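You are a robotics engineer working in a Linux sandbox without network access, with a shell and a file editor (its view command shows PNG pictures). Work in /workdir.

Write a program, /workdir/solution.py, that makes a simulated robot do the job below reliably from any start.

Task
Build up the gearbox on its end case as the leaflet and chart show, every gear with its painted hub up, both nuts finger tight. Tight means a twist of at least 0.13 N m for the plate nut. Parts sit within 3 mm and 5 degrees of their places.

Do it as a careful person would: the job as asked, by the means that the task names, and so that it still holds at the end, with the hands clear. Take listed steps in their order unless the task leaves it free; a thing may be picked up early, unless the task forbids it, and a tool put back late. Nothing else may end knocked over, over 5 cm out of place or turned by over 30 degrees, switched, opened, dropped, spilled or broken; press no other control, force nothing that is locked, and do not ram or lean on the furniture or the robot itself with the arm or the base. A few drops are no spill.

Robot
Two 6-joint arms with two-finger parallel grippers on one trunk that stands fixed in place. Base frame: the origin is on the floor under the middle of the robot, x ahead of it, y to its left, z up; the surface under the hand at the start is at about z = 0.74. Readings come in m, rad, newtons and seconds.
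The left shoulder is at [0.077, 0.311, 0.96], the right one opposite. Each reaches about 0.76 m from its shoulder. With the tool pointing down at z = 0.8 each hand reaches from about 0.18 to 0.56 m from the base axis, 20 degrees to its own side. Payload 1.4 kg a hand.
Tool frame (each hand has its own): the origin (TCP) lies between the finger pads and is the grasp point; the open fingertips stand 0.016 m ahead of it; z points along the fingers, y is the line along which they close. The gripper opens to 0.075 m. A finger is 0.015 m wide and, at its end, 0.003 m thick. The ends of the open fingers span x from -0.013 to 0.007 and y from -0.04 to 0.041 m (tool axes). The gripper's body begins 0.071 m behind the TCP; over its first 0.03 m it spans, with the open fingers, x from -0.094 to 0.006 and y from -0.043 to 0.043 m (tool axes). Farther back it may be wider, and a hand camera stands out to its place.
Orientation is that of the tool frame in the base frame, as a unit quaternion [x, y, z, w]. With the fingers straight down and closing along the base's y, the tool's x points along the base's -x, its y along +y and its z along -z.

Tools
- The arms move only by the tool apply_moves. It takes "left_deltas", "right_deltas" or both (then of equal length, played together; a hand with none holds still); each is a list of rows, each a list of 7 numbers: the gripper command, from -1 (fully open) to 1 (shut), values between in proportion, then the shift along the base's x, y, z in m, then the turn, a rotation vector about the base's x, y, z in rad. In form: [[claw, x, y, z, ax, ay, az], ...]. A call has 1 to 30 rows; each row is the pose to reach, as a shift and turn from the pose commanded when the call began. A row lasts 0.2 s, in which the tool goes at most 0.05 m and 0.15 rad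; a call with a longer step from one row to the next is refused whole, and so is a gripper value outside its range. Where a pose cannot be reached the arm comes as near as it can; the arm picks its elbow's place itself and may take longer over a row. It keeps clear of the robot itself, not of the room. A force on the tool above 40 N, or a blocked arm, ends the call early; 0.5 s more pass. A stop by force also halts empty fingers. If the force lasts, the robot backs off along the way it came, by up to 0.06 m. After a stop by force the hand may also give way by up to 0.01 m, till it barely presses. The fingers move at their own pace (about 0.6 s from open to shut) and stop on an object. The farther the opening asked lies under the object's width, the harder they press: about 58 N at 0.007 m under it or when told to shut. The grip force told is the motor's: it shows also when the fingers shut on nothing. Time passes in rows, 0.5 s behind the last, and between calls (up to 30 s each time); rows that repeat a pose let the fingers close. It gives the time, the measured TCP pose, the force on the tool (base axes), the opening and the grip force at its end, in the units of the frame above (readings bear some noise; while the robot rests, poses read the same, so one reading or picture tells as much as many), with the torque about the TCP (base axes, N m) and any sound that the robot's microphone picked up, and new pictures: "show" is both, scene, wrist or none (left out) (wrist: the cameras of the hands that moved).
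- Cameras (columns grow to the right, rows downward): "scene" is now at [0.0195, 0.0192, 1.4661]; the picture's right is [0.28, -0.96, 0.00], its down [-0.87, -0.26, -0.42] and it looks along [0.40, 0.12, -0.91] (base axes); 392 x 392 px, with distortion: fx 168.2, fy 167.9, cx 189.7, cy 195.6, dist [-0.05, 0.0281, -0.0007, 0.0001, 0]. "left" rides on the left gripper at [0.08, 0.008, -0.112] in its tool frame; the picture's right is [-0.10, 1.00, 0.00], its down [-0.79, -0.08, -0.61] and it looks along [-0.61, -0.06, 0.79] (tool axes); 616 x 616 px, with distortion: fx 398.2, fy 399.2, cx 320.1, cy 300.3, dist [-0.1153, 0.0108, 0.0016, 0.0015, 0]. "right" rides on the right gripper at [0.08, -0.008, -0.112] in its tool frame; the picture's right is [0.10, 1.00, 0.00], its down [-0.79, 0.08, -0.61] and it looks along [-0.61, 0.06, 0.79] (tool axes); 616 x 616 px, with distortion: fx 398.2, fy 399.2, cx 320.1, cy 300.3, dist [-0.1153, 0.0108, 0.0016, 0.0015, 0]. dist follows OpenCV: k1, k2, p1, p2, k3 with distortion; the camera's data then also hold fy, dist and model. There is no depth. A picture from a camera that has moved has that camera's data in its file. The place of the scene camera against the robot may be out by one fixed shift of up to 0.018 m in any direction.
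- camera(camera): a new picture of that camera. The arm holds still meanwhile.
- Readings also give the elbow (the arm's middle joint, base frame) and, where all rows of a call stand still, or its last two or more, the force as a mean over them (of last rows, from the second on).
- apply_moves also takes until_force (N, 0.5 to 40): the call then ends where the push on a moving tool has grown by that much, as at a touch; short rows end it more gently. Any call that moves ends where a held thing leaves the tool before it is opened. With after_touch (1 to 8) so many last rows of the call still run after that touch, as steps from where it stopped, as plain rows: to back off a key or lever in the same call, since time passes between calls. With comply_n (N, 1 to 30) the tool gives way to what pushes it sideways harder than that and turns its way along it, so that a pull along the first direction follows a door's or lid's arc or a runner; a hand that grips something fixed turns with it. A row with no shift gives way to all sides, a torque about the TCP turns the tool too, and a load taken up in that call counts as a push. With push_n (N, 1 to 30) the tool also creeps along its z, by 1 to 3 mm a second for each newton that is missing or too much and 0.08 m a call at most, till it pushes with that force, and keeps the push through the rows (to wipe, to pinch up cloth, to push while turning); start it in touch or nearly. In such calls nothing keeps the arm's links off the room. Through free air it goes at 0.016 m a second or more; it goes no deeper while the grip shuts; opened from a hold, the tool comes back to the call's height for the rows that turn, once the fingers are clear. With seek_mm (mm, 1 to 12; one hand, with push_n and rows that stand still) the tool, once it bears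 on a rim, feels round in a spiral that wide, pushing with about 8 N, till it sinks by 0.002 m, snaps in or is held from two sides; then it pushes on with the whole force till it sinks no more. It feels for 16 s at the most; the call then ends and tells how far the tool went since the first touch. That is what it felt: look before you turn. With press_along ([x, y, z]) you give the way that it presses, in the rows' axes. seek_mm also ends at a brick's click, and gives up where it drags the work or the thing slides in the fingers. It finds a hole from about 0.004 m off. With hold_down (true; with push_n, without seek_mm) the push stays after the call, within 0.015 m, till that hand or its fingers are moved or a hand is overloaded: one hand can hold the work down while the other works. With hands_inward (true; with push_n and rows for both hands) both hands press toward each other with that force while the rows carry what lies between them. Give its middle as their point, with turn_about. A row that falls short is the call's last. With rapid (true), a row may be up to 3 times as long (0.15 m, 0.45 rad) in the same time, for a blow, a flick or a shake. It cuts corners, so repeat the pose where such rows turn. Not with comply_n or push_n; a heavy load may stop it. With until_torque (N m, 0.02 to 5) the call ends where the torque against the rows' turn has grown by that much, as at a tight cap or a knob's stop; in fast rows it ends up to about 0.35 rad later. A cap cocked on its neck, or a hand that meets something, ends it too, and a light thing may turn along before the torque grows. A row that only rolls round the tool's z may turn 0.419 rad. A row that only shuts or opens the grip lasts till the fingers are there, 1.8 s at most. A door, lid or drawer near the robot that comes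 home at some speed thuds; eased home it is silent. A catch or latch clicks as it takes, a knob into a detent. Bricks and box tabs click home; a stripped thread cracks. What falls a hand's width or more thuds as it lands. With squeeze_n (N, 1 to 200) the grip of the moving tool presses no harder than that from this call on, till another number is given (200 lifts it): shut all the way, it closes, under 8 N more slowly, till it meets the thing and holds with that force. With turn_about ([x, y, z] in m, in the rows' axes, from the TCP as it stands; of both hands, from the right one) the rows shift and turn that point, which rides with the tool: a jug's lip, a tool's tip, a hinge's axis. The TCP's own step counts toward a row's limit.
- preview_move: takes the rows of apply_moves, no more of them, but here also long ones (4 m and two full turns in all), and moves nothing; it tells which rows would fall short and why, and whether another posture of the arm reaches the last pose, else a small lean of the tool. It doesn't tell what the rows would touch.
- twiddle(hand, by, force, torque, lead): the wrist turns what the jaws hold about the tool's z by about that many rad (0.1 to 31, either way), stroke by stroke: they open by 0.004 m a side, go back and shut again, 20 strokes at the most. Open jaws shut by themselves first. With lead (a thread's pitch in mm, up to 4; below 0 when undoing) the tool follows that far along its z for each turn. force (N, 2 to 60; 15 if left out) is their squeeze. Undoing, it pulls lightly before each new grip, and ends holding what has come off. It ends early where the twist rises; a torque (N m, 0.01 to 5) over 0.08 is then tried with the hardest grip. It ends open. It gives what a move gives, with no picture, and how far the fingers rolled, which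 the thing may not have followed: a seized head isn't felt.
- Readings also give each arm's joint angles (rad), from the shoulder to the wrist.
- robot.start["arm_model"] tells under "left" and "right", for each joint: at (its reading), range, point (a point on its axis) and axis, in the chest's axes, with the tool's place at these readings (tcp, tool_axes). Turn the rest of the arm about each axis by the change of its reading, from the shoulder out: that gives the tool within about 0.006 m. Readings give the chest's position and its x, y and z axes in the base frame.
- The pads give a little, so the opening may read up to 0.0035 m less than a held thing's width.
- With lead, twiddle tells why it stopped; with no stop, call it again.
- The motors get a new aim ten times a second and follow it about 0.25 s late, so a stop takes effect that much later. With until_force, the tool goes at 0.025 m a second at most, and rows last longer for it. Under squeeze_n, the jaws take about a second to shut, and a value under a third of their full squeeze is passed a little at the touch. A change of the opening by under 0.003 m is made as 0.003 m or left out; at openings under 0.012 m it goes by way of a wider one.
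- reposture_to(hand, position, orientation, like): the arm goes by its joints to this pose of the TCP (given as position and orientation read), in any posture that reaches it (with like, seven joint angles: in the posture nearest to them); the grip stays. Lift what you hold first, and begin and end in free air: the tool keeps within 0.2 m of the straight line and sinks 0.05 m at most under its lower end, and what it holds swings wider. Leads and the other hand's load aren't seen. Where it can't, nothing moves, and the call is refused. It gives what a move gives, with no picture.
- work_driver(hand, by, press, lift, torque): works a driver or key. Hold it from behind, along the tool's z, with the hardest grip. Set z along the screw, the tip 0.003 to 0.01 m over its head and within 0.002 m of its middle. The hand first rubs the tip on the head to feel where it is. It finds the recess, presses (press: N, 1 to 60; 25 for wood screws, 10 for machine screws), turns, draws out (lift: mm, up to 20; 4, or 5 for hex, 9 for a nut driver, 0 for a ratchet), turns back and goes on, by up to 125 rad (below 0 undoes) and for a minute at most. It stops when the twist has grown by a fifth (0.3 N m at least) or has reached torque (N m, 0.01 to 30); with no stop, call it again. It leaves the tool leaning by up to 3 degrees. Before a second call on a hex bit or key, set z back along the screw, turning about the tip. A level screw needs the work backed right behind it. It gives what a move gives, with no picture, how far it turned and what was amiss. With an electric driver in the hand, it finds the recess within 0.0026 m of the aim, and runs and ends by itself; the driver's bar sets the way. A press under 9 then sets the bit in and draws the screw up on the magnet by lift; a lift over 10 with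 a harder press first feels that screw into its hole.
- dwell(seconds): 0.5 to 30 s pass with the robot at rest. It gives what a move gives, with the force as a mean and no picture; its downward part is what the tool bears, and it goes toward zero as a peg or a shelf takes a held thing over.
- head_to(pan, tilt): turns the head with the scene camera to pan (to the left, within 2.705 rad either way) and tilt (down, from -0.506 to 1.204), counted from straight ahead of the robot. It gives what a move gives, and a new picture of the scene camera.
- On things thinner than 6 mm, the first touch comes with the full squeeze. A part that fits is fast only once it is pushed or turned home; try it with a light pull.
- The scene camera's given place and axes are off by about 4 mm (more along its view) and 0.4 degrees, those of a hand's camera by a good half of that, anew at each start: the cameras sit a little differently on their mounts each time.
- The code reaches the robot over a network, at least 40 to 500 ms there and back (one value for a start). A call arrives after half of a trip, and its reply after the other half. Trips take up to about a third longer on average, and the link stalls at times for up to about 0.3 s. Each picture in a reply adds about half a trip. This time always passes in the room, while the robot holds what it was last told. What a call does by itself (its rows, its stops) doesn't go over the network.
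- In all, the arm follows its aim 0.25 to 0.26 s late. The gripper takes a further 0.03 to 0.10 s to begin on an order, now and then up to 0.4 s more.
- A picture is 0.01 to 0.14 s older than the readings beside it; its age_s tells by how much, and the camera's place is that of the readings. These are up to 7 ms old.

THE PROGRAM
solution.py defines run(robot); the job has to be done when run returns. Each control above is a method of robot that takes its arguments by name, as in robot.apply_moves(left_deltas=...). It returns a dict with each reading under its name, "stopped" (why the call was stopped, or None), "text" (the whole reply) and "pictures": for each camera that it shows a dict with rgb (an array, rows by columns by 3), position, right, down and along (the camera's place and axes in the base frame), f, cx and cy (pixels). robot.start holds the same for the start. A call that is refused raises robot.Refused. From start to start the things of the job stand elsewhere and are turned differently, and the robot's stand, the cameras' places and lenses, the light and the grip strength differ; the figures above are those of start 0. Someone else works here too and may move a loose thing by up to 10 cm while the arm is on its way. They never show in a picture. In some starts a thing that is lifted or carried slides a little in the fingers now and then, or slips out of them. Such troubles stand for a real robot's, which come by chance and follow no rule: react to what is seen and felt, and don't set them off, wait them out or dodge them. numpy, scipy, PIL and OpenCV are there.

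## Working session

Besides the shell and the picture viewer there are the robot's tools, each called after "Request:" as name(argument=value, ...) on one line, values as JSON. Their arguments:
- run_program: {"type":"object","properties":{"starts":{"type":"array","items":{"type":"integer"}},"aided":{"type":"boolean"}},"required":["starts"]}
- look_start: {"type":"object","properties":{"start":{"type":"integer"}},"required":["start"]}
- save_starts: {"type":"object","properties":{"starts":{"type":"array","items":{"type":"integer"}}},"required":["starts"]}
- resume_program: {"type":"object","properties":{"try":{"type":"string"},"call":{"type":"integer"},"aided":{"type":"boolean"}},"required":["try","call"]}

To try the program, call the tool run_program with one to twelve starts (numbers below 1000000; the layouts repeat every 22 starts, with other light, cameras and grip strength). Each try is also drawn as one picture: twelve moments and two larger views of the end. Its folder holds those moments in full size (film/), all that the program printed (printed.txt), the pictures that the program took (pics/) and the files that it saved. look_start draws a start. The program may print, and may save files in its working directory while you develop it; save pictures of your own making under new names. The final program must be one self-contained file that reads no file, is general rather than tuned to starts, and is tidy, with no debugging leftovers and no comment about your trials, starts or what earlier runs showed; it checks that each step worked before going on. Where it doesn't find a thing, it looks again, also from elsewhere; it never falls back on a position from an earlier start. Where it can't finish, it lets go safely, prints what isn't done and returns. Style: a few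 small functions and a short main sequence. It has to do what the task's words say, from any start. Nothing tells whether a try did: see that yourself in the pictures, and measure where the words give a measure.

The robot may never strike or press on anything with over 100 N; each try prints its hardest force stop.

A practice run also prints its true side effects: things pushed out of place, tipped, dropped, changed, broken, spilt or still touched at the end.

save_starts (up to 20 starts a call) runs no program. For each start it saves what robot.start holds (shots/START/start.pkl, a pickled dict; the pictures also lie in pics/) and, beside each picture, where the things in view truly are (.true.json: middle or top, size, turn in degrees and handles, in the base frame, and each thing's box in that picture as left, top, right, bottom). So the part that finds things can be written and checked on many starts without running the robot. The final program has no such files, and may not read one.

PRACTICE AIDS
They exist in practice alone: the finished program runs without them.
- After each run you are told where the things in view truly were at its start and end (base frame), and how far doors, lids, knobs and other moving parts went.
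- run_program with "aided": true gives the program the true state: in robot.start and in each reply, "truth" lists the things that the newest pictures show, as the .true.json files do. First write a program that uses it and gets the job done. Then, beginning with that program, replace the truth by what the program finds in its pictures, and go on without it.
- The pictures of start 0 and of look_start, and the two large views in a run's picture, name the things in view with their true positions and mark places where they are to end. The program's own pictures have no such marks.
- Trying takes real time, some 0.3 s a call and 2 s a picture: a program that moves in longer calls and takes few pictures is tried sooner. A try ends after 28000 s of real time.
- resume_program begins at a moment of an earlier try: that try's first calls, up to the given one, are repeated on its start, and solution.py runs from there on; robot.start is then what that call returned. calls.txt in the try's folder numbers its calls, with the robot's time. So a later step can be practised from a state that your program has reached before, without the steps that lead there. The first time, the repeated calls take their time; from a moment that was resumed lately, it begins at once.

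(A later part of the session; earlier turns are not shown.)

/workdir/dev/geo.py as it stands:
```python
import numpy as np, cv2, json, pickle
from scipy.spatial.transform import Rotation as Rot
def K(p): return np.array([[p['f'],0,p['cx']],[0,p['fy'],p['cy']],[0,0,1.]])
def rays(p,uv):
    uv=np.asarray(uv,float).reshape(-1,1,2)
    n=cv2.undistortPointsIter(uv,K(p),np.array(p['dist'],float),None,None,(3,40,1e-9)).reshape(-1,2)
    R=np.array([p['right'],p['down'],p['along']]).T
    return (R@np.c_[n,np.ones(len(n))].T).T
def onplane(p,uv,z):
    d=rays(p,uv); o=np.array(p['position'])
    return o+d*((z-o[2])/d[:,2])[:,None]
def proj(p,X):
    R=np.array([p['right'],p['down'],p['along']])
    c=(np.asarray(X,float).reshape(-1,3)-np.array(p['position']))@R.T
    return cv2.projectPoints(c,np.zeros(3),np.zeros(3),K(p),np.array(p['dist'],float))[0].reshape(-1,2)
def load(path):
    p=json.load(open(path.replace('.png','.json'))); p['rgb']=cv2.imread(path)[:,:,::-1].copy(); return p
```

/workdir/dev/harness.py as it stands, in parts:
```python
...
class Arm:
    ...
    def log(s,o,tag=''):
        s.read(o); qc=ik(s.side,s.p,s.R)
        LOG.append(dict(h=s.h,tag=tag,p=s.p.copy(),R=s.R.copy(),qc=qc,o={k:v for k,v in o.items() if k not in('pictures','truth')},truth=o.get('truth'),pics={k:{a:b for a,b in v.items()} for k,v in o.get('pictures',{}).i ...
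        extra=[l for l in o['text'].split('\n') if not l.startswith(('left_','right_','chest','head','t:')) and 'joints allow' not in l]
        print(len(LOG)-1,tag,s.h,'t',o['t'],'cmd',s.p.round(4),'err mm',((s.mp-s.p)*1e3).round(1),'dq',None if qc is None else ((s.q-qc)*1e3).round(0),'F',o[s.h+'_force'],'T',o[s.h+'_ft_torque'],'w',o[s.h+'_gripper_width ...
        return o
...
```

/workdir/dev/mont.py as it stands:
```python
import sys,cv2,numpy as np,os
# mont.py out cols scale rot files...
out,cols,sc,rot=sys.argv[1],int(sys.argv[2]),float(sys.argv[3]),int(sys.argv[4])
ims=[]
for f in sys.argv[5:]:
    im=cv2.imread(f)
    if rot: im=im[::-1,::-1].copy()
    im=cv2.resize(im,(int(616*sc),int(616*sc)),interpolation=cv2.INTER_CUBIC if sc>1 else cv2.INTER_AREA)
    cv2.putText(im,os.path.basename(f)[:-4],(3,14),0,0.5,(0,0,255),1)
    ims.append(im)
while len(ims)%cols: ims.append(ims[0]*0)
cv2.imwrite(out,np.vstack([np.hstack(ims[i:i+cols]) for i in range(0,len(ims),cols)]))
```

```bash
cd /workdir; ls runs/004_start0; cut -c1-150 runs/004_start0/printed.txt | head -40; python3 dev/mont.py pics/m.png 5 0.5 1 $(ls runs/004_start0/pics/*left.png | sed -n 2,31p)
```

```text
calls.txt
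film
film.png
log.pkl
pics
printed.txt
solution.py
0  left t 0.9 cmd [0.3  0.45 1.  ] err mm [-9.1 -0.9  2.7] dq [ -3. -15.  12.  24.  10. -20.] F [-1.1, -0.7, -1.5] T [0.02, 0.1, -0.04] w 0.075 None [
1  right t 2.0 cmd [ 0.27 -0.2   1.  ] err mm [-2.2  1.7  0.8] dq [  4.  19. -18.  29.   3.  49.] F [1.8, 0.7, 2.0] T [0.02, 0.07, -0.06] w 0.075 None
2 y0 p0 left t 3.5 cmd [0.36 0.46 0.95] err mm [-8.5  0.4 -0.3] dq [ -7. -16.  29.   2.   7. -10.] F [-2.8, -0.3, -1.4] T [-0.01, 0.03, -0.04] w 0.075
3 y40 p0 left t 5.9 cmd [0.4  0.46 0.9 ] err mm [-4.9 -3.9  3.4] dq [  8. -19.  18.   9.   9.  -8.] F [-2.8, -2.5, -0.3] T [0.05, 0.03, -0.06] w 0.075
4 y-40 p0 left t 9.3 cmd [0.4  0.46 0.9 ] err mm [-2.5  3.  -5.8] dq [-8. 23. -8.  7.  7. 12.] F [3.7, 1.1, -0.1] T [0.02, 0.07, 0.01] w 0.075 None []
5 y0 p20 left t 11.9 cmd [0.44 0.46 0.88] err mm [-1.2 -0.9 -7.5] dq [  7.  27. -15.  16.  12. -12.] F [3.1, 0.9, -0.1] T [0.04, 0.04, 0.0] w 0.075 No
6 y20 p30 left t 13.7 cmd [0.5  0.5  0.88] err mm [-5.3 -7.3  2.2] dq [  6. -19.  13.  21. -13. -10.] F [-3.2, -1.5, -0.5] T [-0.06, 0.03, -0.06] w 0.
7 y80 p0 left t 16.7 cmd [0.42 0.5  0.85] err mm [-1.4 -0.1  4.3] dq [  4. -26.  23. -15.  12. -11.] F [-3.7, -1.8, -0.6] T [0.06, 0.03, -0.04] w 0.07
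8 y0 p-10 left t 20.1 cmd [0.42 0.5  0.85] err mm [3.3 0.8 4.8] dq [ -5. -17.   4. -13. -12.  14.] F [-2.2, -0.4, 1.2] T [0.0, -0.05, 0.02] w 0.075 No
9 y0 p0 left t 22.0 cmd [0.306 0.508 0.8  ] err mm [-2.4 -1.8 -3.8] dq [  6.  22. -10.  13.  12.  11.] F [2.5, 1.1, -1.5] T [0.0, 0.07, -0.03] w 0.075
10 y30 p-15 left t 24.3 cmd [0.306 0.508 0.79 ] err mm [ 2.  -1.4  3.5] dq [  4. -25.  18. -15.  -8. -11.] F [-2.5, -1.9, 0.6] T [0.0, -0.07, -0.06] w
11 y0 p0 left t 26.5 cmd [0.413 0.49  0.79 ] err mm [-3.8 -0.4  7.4] dq [  1. -24.  13.  12.  12.  13.] F [-3.6, -0.9, 0.8] T [0.05, 0.03, 0.07] w 0.0
12 y0 p35 left t 28.7 cmd [0.413 0.49  0.79 ] err mm [-2.7 -1.7 -8.1] dq [  7.  26. -16.  24.  20.   7.] F [1.9, 1.2, -1.5] T [-0.03, 0.03, 0.04] w 0.
13 y40 p25 left t 31.1 cmd [0.469 0.716 0.8  ] err mm [ 4.7 -0.7  9.1] dq [  5. -27.  25. -21. -10.  -7.] F [-4.6, -5.3, 0.4] T [0.03, -0.02, -0.05] w
14 y10 p25 left t 33.6 cmd [0.593 0.49  0.79 ] err mm [-7.1 -5.4 -9.2] dq [  6.  -5.  43. -13.  12.  13.] F [-1.4, -0.3, -0.2] T [0.0, 0.02, 0.02] w 0
15 y0 p10 left t 36.0 cmd [0.45 0.45 0.96] err mm [ 3.3 -1.8 -6.4] dq [  4.  16.  -0. -12.  -2.  10.] F [2.2, 0.2, 0.0] T [0.01, -0.05, 0.04] w 0.075 
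16 y0 p0 left t 38.0 cmd [0.45 0.3  0.96] err mm [-1.1 -2.6  4.2] dq [  3. -17.  10.  -2.  -9.  -7.] F [-5.5, 0.3, -2.5] T [-0.05, -0.01, 0.0] w 0.075
17 y0 p5 left t 39.8 cmd [0.46 0.2  0.96] err mm [-6.5 -1.6  4.5] dq [  3. -17.  13.  14. -11.  -8.] F [-4.9, 0.3, -2.0] T [-0.02, 0.08, -0.01] w 0.07
18 y-60 p0 left t 42.8 cmd [0.46 0.2  0.96] err mm [3.3 1.2 5.5] dq [ -4. -11.  -6.  -8.   7.  12.] F [-0.3, 1.0, 0.6] T [-0.02, -0.01, -0.02] w 0.075
19 y-100 p0 left t 45.2 cmd [0.44 0.2  0.96] err mm [ 0.4  3.1 -7.1] dq [ -6.  26. -10.   8.   5.  11.] F [4.1, -1.6, 0.7] T [0.01, 0.0, 0.03] w 0.075
20 y50 p0 left t 50.5 cmd [0.46 0.2  0.96] err mm [-0.7 -0.3 -7.5] dq [  5.  24.  -9.   9.   7. -12.] F [2.8, 0.0, 0.3] T [0.04, 0.05, -0.02] w 0.075 
21 y0 p25 left t 53.3 cmd [0.46 0.2  0.94] err mm [ 0.2  0.4 -6. ] dq [ -6.  26. -17.  16.  -5.  15.] F [4.0, -0.7, 0.9] T [-0.01, 0.03, -0.02] w 0.07
22 y0 p45 left t 55.1 cmd [0.4  0.2  0.93] err mm [-0.3 -2.1 -4.4] dq [  3.  24. -17.  20.  -7.  -3.] F [3.2, -0.4, 0.4] T [0.01, 0.06, -0.01] w 0.075
23 y0 p0 left t 57.7 cmd [0.33 0.2  0.93] err mm [-2.   0.2  0.4] dq [  6. -18.  18. -12.   9.   3.] F [-3.4, 0.7, -0.6] T [0.02, -0.04, -0.02] w 0.07
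24 y0 p40 left t 60.1 cmd [0.33 0.2  0.84] err mm [-1.3  0.5 -2.8] dq [ -9.  14. -12.  22. -18.  -8.] F [1.9, -0.8, -0.5] T [-0.02, 0.03, -0.06] w 0.0
25 y0 p0 left t 62.5 cmd [0.33 0.2  0.95] err mm [-2.7  0.5  1. ] dq [  8. -16.  16.  -5.  14.  11.] F [-3.3, 0.7, -1.8] T [0.04, -0.02, 0.02] w 0.075
26 y0 p0 left t 64.3 cmd [0.41 0.23 0.92] err mm [-4.7  0.8  1.7] dq [  6. -14.  16.   3.  14.  11.] F [-4.5, -0.3, -0.5] T [0.02, 0.0, 0.05] w 0.075 
27 y0 p0 left t 65.9 cmd [0.41 0.29 0.92] err mm [0.4 1.7 0.8] dq [ -1.   7. -10.  11.  12.  12.] F [2.3, -0.5, 1.3] T [0.02, 0.04, 0.02] w 0.075 None
28 y0 p0 left t 68.1 cmd [0.41 0.11 0.92] err mm [0.6 0.9 4.6] dq [  1. -11.  -2.   3.   3.  -9.] F [-3.3, 1.4, -0.9] T [-0.01, 0.0, -0.01] w 0.075 No
29 y0 p15 left t 70.2 cmd [0.55 0.2  0.93] err mm [-0.7 -3.1  5.7] dq [  2. -24.  22. -13.  -5.  13.] F [-5.5, 1.1, -2.0] T [-0.03, -0.01, 0.0] w 0.07
30 y-10 p30 left t 72.3 cmd [0.57 0.2  0.83] err mm [-1.7 -3.4 -0.4] dq [  9.   6. -14.  18.   9.  13.] F [2.6, -0.1, 0.4] T [0.0, 0.05, 0.05] w 0.075
31 y0 p20 left t 74.3 cmd [0.55 0.2  0.96] err mm [ 2.  -0.4  5.5] dq [ -2. -23.  22. -24.  -7.  -9.] F [-3.1, 0.1, -0.7] T [-0.02, -0.02, -0.05] w 0.
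32 y0 p0 left t 77.3 cmd [0.3  0.45 1.  ] err mm [ 4.6  0.7 -3. ] dq [  3.  14.  -7. -11.  -2.  13.] F [1.8, 0.4, 0.6] T [-0.02, -0.05, 0.03] w 0.075 
33 y0 p0 right t 79.1 cmd [ 0.36 -0.15  0.95] err mm [-4.5 -4.8  1.6] dq [ -4. -18.  21.   4.   2. -13.] F [-2.8, -1.4, -0.5] T [-0.02, -0.02, 0.05] w
34 y40 p0 right t 81.4 cmd [ 0.4  -0.15  0.9 ] err mm [-3.7 -4.5  3.3] dq [ -7. -18.  17.   6.   2.  10.] F [-4.2, -1.9, -1.1] T [-0.01, 0.04, -0.02] 
35 y-40 p0 right t 84.8 cmd [ 0.4  -0.15  0.9 ] err mm [-1.1  0.8 -6.3] dq [  4.  31. -20.  15.   3. -15.] F [3.6, 2.2, 0.2] T [-0.02, 0.07, 0.03] w 0
36 y0 p20 right t 87.2 cmd [ 0.44 -0.15  0.88] err mm [-1.7  0.4 -6. ] dq [ -3.  26. -17.  21.  -8.  17.] F [3.7, 1.3, -0.4] T [0.03, 0.06, -0.02] w 0
37 y20 p30 right t 89.0 cmd [ 0.5  -0.2   0.88] err mm [ 0.5 -0.3 -0.2] dq [  1.  10. -18.  17.  12.  15.] F [1.3, 0.3, 0.3] T [-0.01, 0.01, -0.05] w 
38 y80 p0 right t 92.0 cmd [ 0.42 -0.15  0.85] err mm [-1.9 -0.3  3.9] dq [ -6. -23.  19.  -9. -14.  11.] F [-3.3, -2.0, -0.8] T [0.07, 0.0, -0.01] w 
39 y0 p-10 right t 95.4 cmd [ 0.36 -0.15  0.85] err mm [ 2.9  0.2 -4.9] dq [  6.  22. -16.  -2.  14. -15.] F [2.9, 2.0, 0.7] T [-0.02, -0.09, 0.03] w 
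```

View /workdir/pics/m.png

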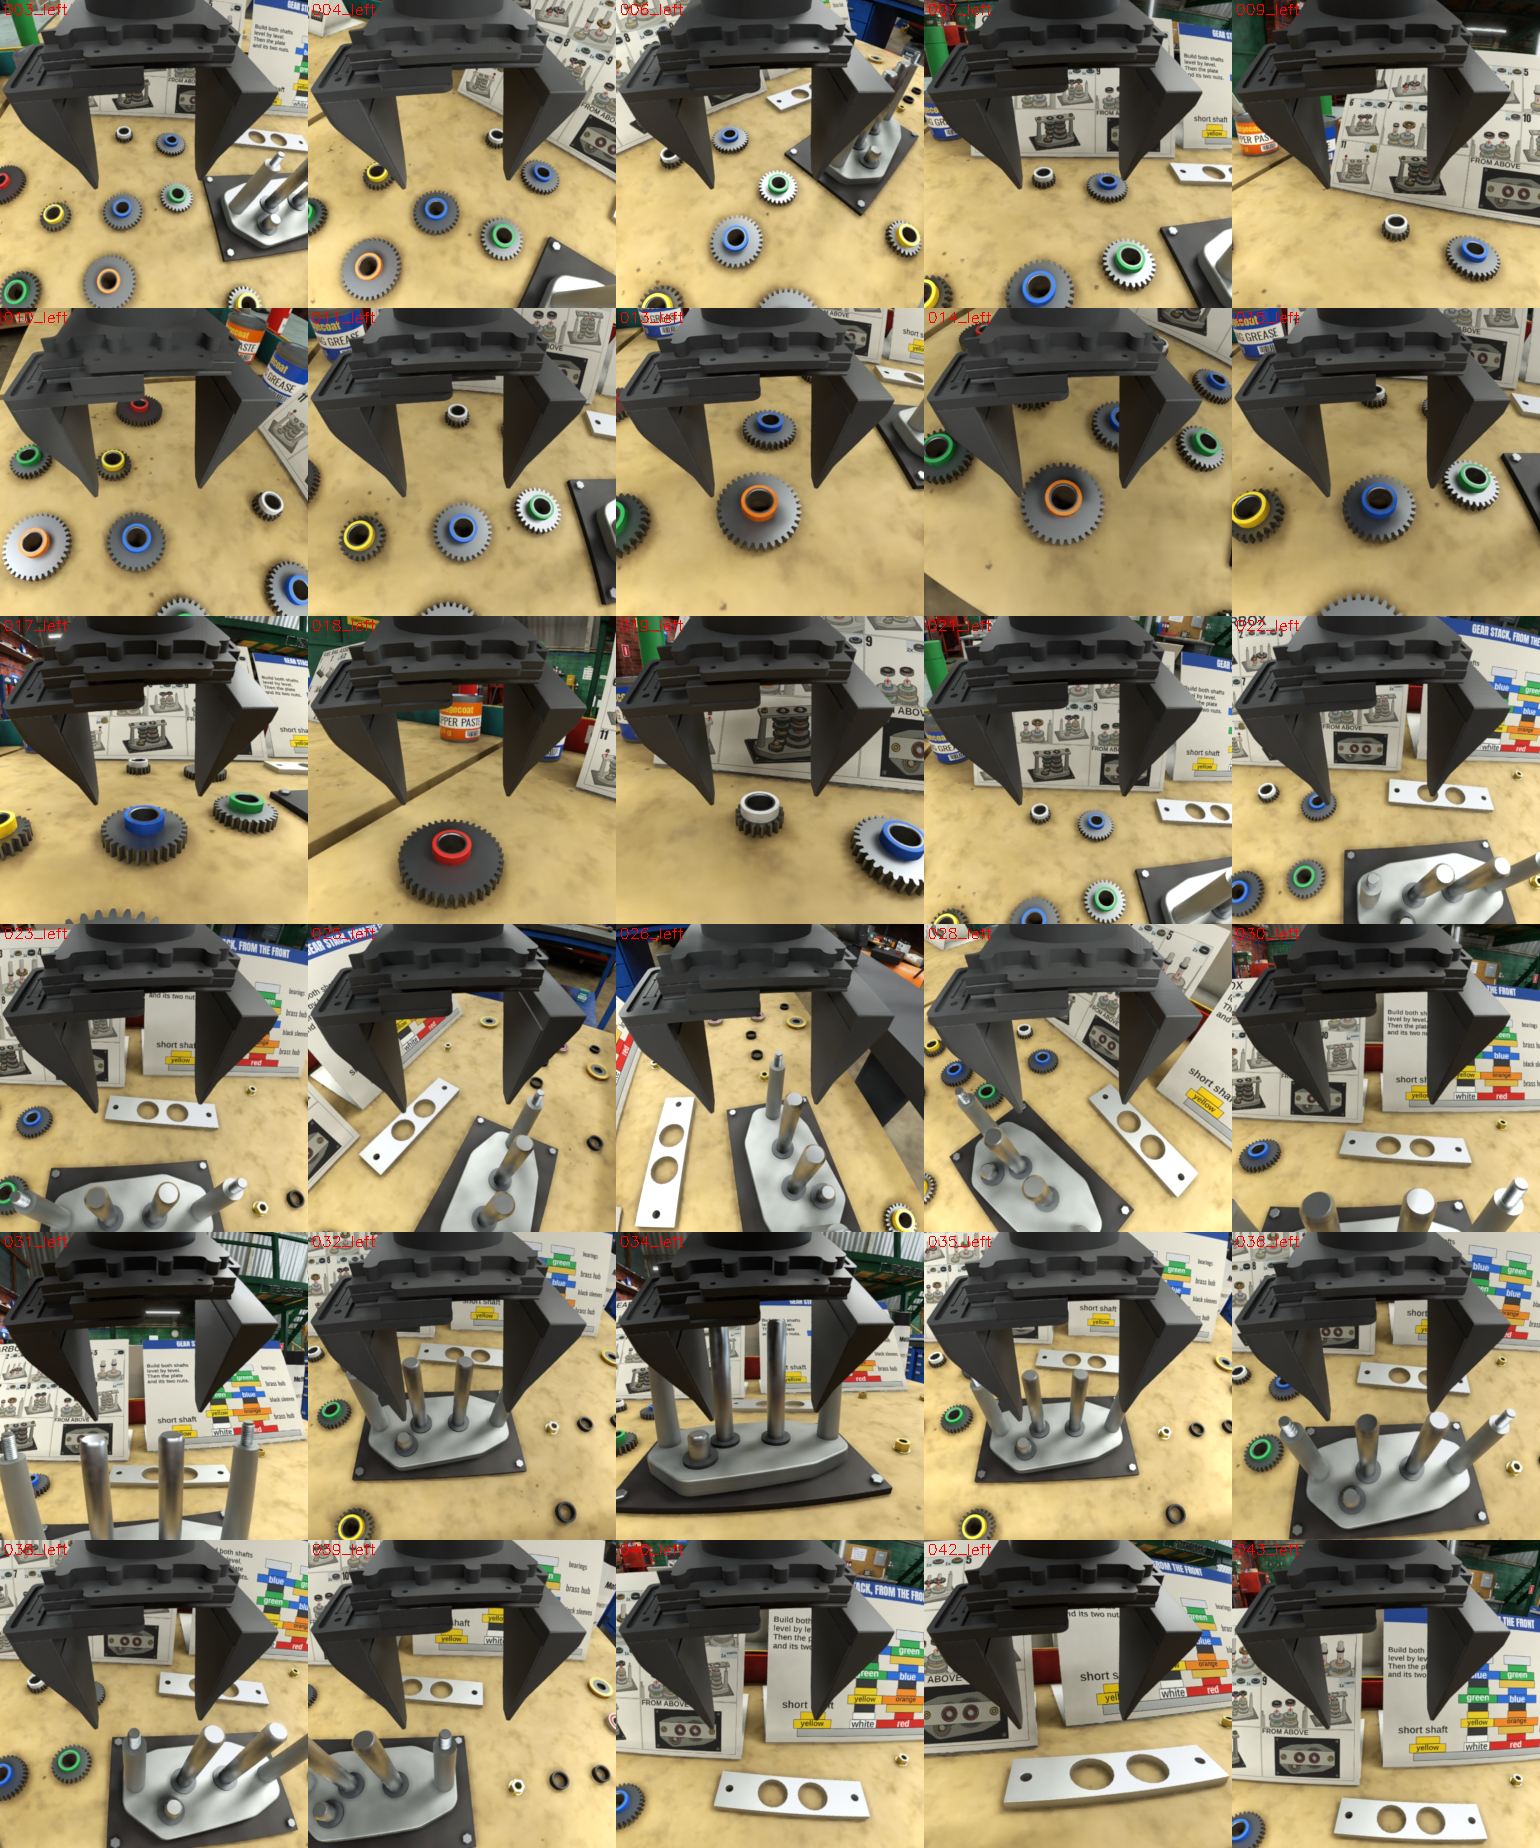

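```bash
cd /workdir; python3 dev/mont.py pics/m.png 5 0.5 1 $(ls runs/004_start0/pics/*right.png | sed -n 2,21p)
python3 - <<'E'
import cv2,numpy as np,glob
P='runs/004_start0/pics/'
R=sorted(glob.glob(P+'*right.png'))[1:]
def c(f,x,y,w=170): return cv2.resize(cv2.imread(f)[::-1,::-1][y-w//2:y+w//2,x-w//2:x+w//2],(510,510),interpolation=cv2.INTER_CUBIC)
a=[c(P+'019_left.png',290,390),c(P+'017_left.png',290,420,200),c(P+'031_left.png',60,440),c(P+'031_left.png',270,440,240),c(P+'034_left.png',200,440,240),c(P+'038_left.png',330,440,240)]
cv2.imwrite('pics/m2.png',np.vstack([np.hstack(a[:3]),np.hstack(a[3:])]))
E
```

```text
Traceback (most recent call last):
  File "<stdin>", line 5, in <module>
  File "<stdin>", line 4, in c
cv2.error: OpenCV(4.12.0) /io/opencv/modules/imgproc/src/resize.cpp:4208: error: (-215:Assertion failed) !ssize.empty() in function 'resize'
```

View /workdir/pics/m.png

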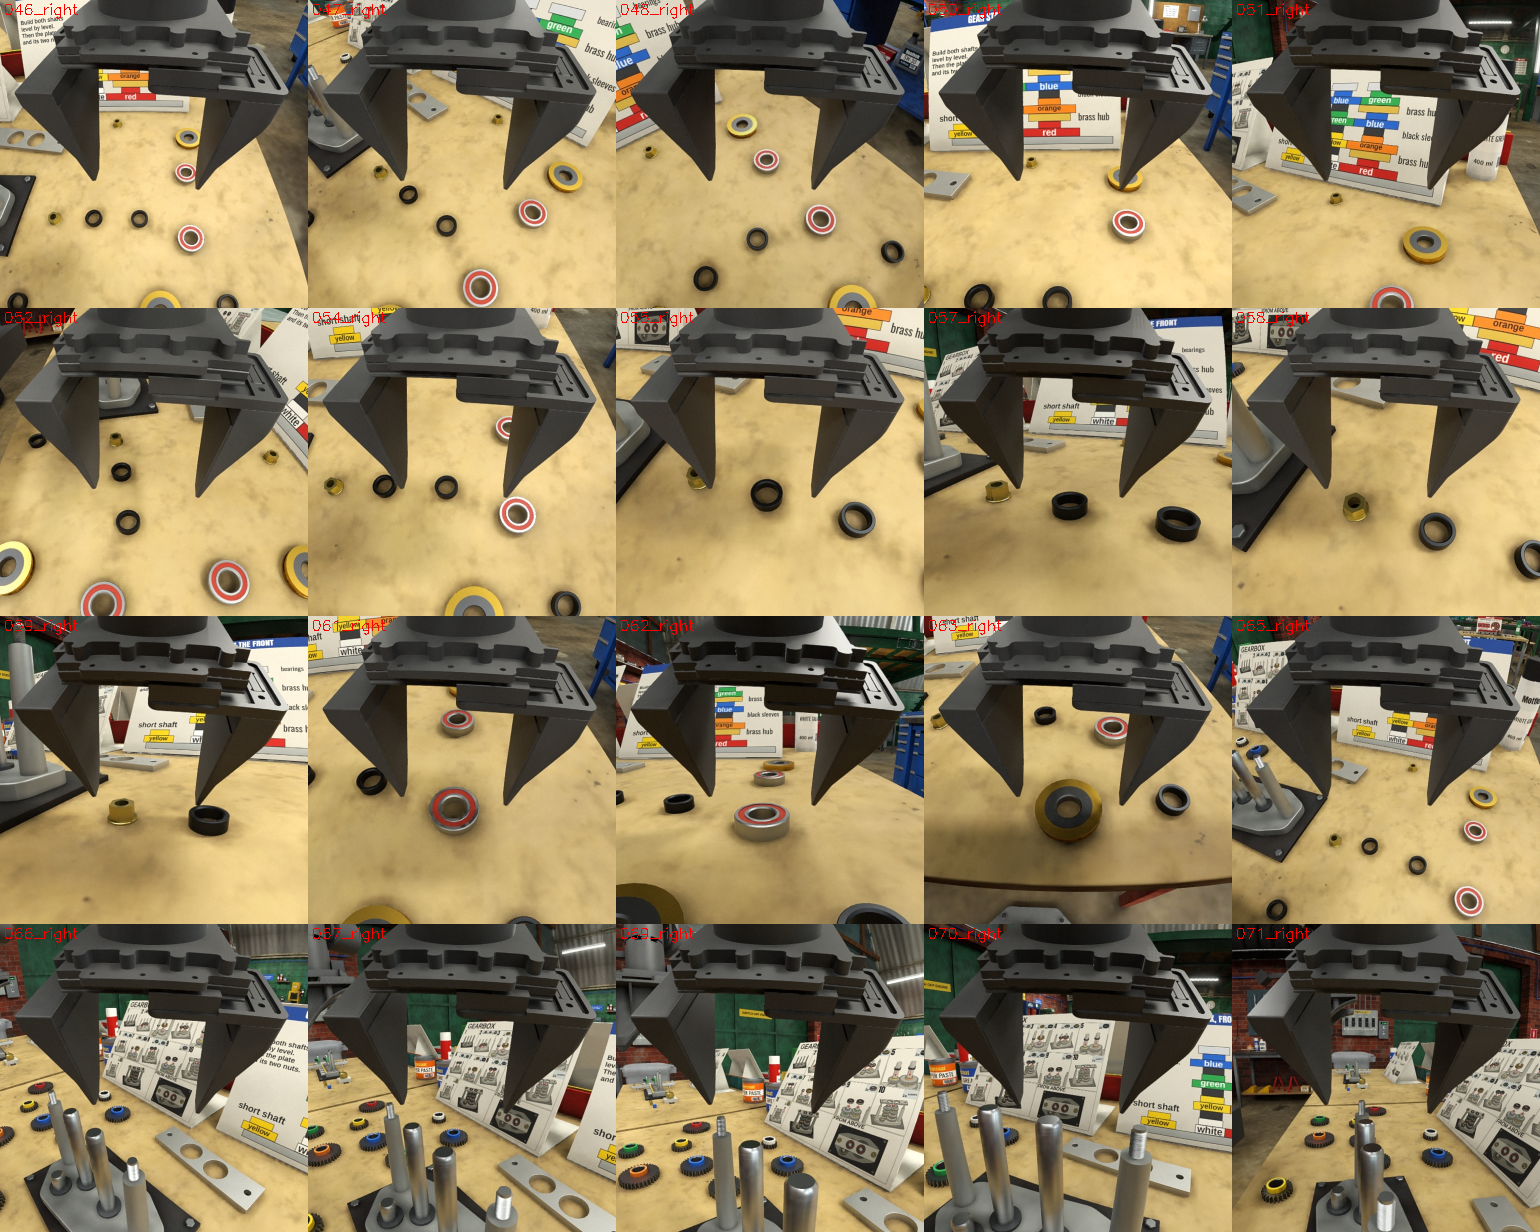

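View /workdir/pics/m2.png

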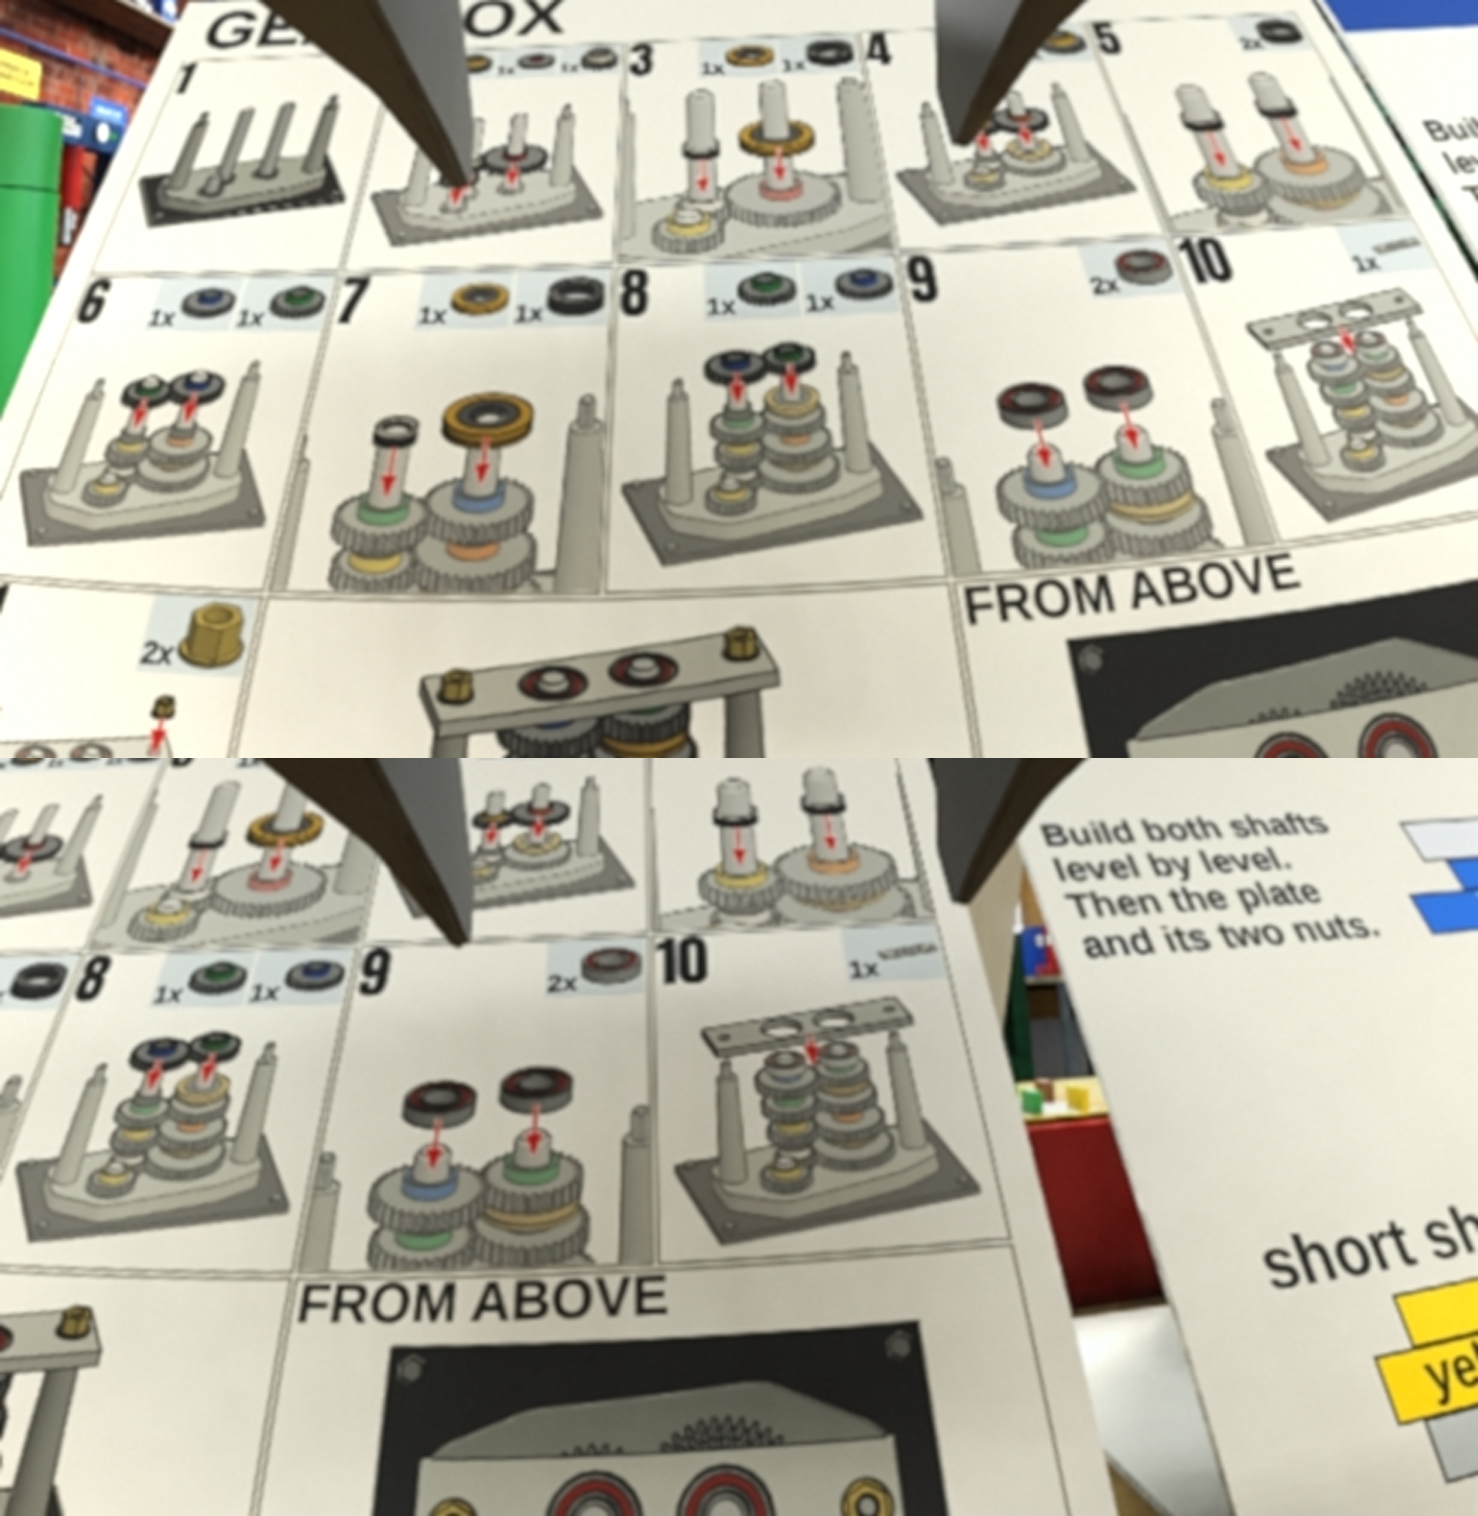

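```bash
cd /workdir; python3 - <<'E'
import cv2,numpy as np,glob
P='runs/004_start0/pics/'
def c(f,x,y,w=170): return cv2.resize(cv2.getRectSubPix(cv2.imread(P+f+'.png')[::-1,::-1].copy(),(w,w),(x,y)),(390,390),interpolation=cv2.INTER_CUBIC)
a=[c('019_left',290,395,130),c('017_left',290,430,200),c('031_left',45,440,130),c('031_left',270,440,240),c('034_left',200,440,240),c('038_left',330,440,300),c('058_right',247,398,80),c('059_right',245,390,80),c('061_right',292,388,130),c('063_right',290,390,160),c('055_right',302,375,100),c('070_right',430,450,130)]
cv2.imwrite('pics/m2.png',np.vstack([np.hstack(a[i:i+4]) for i in (0,4,8)]))
E
```

```text
(no output)
```

View /workdir/pics/m2.png

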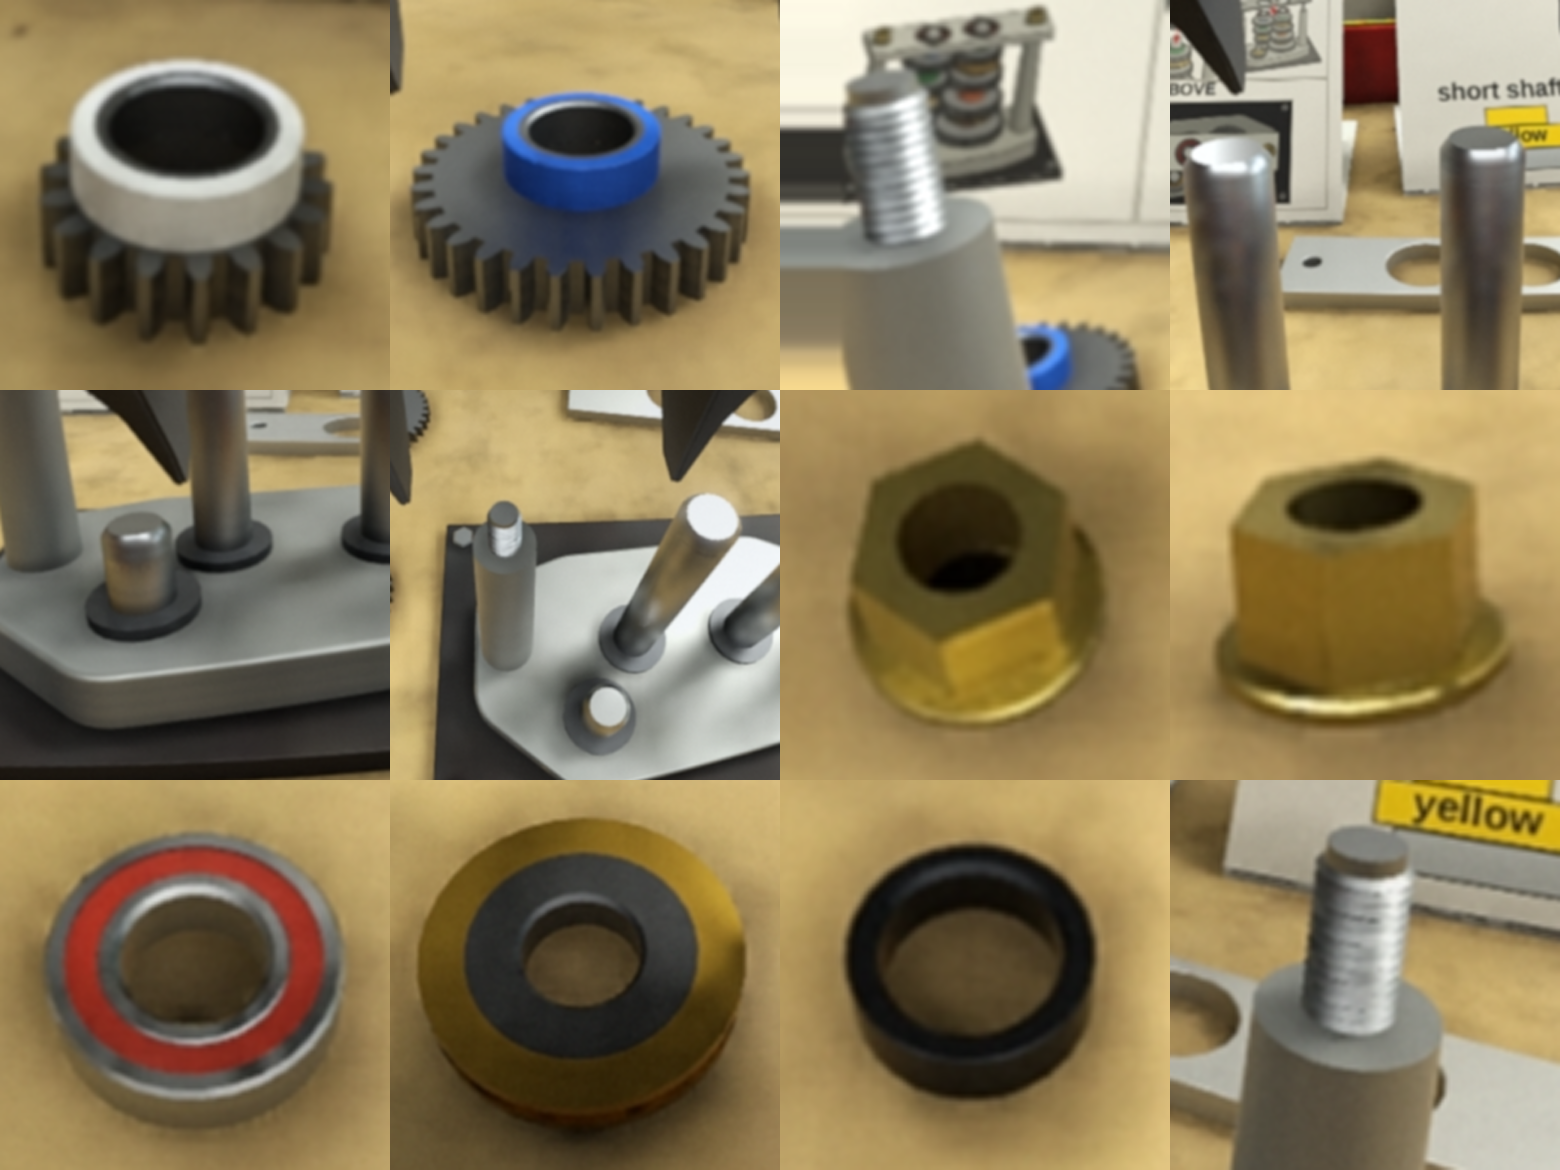

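```bash
cd /workdir; cat > dev/t2.py <<'E'
import sys; sys.path.insert(0,'dev')
from geo import *; from kin import *
L=pickle.load(open('runs/004_start0/log.pkl','rb'))
T=json.load(open('shots/0/pics/000_scene.true.json'))['things']
a=np.linspace(0,2*np.pi,40)
ims=[]
for i in (2,4,7,11,12,26,33,35,38,40,41,44):
    e=L[i]; p=e['pics'][e['h']]; im=p['rgb'][:,:,::-1].copy()
    for t in T:
        r=0.015 if 'gear' in t['name'] else t['size'][0]/2
        X=np.c_[t['centre'][0]+r*np.cos(a),t['centre'][1]+r*np.sin(a),a*0+t['foot_top_z'][1]]
        c=(X-p['position'])@np.array([p['right'],p['down'],p['along']]).T
        if (np.hypot(c[:,0],c[:,1])<1.3*c[:,2]).all(): cv2.polylines(im,[(proj(p,X)*16).astype(np.int32)],True,(255,0,255),1,cv2.LINE_AA,4)
    ims.append(cv2.resize(im[::-1,::-1][250:],None,fx=0.8,fy=0.8,interpolation=cv2.INTER_AREA))
cv2.imwrite('pics/m.png',np.vstack([np.hstack(ims[i:i+3]) for i in range(0,12,3)]))
E
python3 dev/t2.py
```

```text
(no output)
```

View /workdir/pics/m.png

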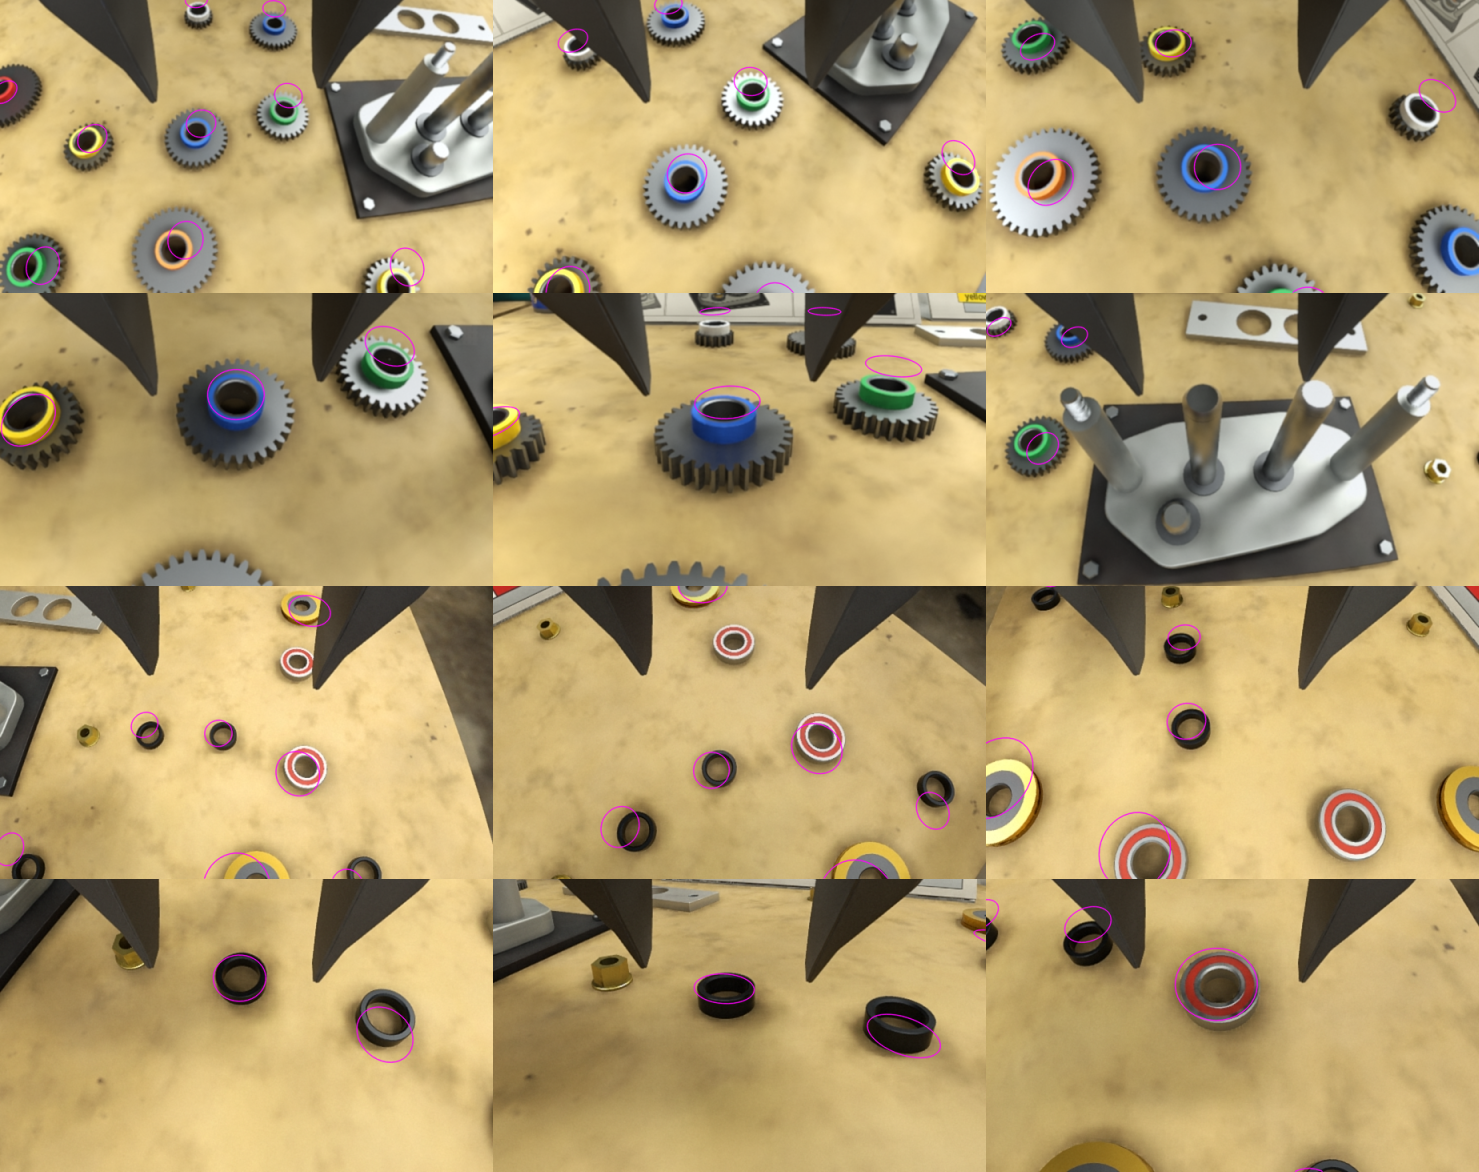

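```bash
cd /workdir; cat > dev/sfm.py <<'E'
import sys,time; sys.path.insert(0,'dev')
from geo import *; from kin import *
from scipy.optimize import least_squares
import scipy.sparse as sp
run=sys.argv[1]
L=[e for e in pickle.load(open(run+'/log.pkl','rb')) if e['h'] in e['pics']]
masks={}
for h in ('left','right'):
    S=np.array([e['pics'][h]['rgb'][::2,::2] for e in L if e['h']==h]).astype(np.float32)
    m=(np.percentile(S.max(3),75,axis=0)<125).astype(np.uint8)
    m=cv2.dilate(cv2.resize(cv2.morphologyEx(m,cv2.MORPH_CLOSE,np.ones((5,5))),(616,616)),np.ones((15,15))); m[470:]=1
    masks[h]=(1-m)*255
pickle.dump(masks,open('dev/masks.pkl','wb'))
sift=cv2.SIFT_create(3000,contrastThreshold=0.006)
F=[]
for e in L:
    p=e['pics'][e['h']]
    # top view of the table at 0.6 mm/px
    c=np.array(p['position']); res=0.0007; n=800
    a=p['along'][:2]/np.linalg.norm(p['along'][:2]); o=c[:2]+a*0.17-res*n/2
    X,Y=np.meshgrid(o[0]+res*np.arange(n),o[1]+res*np.arange(n))
    P=np.c_[X.ravel(),Y.ravel(),X.ravel()*0+.74]
    R=np.array([p['right'],p['down'],p['along']]); C=(P-c)@R.T
    x=C[:,:2]/np.maximum(C[:,2:],1e-3); r2=(x**2).sum(1); d=p['dist']; k=1+d[0]*r2+d[1]*r2*r2
    u=(p['f']*(x[:,0]*k+2*d[2]*x[:,0]*x[:,1]+d[3]*(r2+2*x[:,0]**2))+p['cx']); v=(p['fy']*(x[:,1]*k+2*d[3]*x[:,0]*x[:,1]+d[2]*(r2+2*x[:,1]**2))+p['cy'])
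    u[r2>2]=-10
    u=u.reshape(n,n).astype(np.float32); v=v.reshape(n,n).astype(np.float32)
    top=cv2.remap(p['rgb'],u,v,cv2.INTER_LINEAR); m=cv2.remap(masks[e['h']],u,v,cv2.INTER_NEAREST)
    hsv=cv2.cvtColor(top,cv2.COLOR_RGB2HSV)
    tab=((hsv[...,0]>14)&(hsv[...,0]<28)&(hsv[...,1]>60)&(hsv[...,1]<175)&(m>0)).astype(np.uint8)
    tab=cv2.erode(cv2.morphologyEx(tab,cv2.MORPH_CLOSE,np.ones((7,7))),np.ones((17,17)))
    g=np.log(top[...,1:].astype(np.float32).mean(2)+5); w=tab.astype(np.float32)
    g=(cv2.GaussianBlur(g,(0,0),1.0)-cv2.GaussianBlur(g*w,(0,0),14)/(cv2.GaussianBlur(w,(0,0),14)+1e-4))*w
    g=np.clip(128+g*1100,0,255).astype(np.uint8)
    if len(F)==2: cv2.imwrite('pics/m.png',g)
    kp,de=sift.detectAndCompute(g,tab)
    if de is None: F.append(None); continue
    pt=np.array([k.pt for k in kp],np.float32)
    uv=np.c_[cv2.remap(u,pt[:,:1],pt[:,1:],cv2.INTER_LINEAR),cv2.remap(v,pt[:,:1],pt[:,1:],cv2.INTER_LINEAR)]
    F.append((o+pt*res,uv,de))
M=[]
bf=cv2.BFMatcher()
for i in range(len(L)):
    for j in range(i):
        if F[i] is None or F[j] is None or len(F[j][0])<5: continue
        mk=(np.linalg.norm(F[i][0][:,None]-F[j][0][None],axis=2)<0.07).astype(np.uint8)
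        m=[a[0] for a in bf.knnMatch(F[i][2],F[j][2],2,mk) if len(a)==2 and a[0].distance<0.75*a[1].distance]
        if len(m)<12: continue
        a=np.array([x.queryIdx for x in m]); b=np.array([x.trainIdx for x in m])
        H,inl=cv2.findHomography(F[i][0][a]*1000,F[j][0][b]*1000,cv2.RANSAC,1.0)
        if H is None or inl.sum()<12: continue
        inl=inl.ravel()>0; M.append((i,j,F[i][1][a[inl]],F[j][1][b[inl]]))
print(len(M),[sum(len(m[2]) for m in M if i in m[:2]) for i in range(len(L))])
pickle.dump(M,open(run+'/M.pkl','wb'))
E
time python3 dev/sfm.py runs/004_start0
```

```text
568 [1309, 1755, 1414, 1574, 1165, 967, 989, 268, 125, 617, 507, 234, 120, 2010, 2013, 1920, 1851, 1173, 1388, 1522, 548, 1227, 408, 1344, 1095, 1641, 1665, 1155, 518, 967, 1323, 1730, 1417, 1428, 1466, 736, 914, 883, 324, 363, 303, 160, 196, 84, 119, 1731, 825, 379, 108, 155, 514, 947, 1114]
real	2m57.519s
user	2m46.899s
sys	0m23.360s
```

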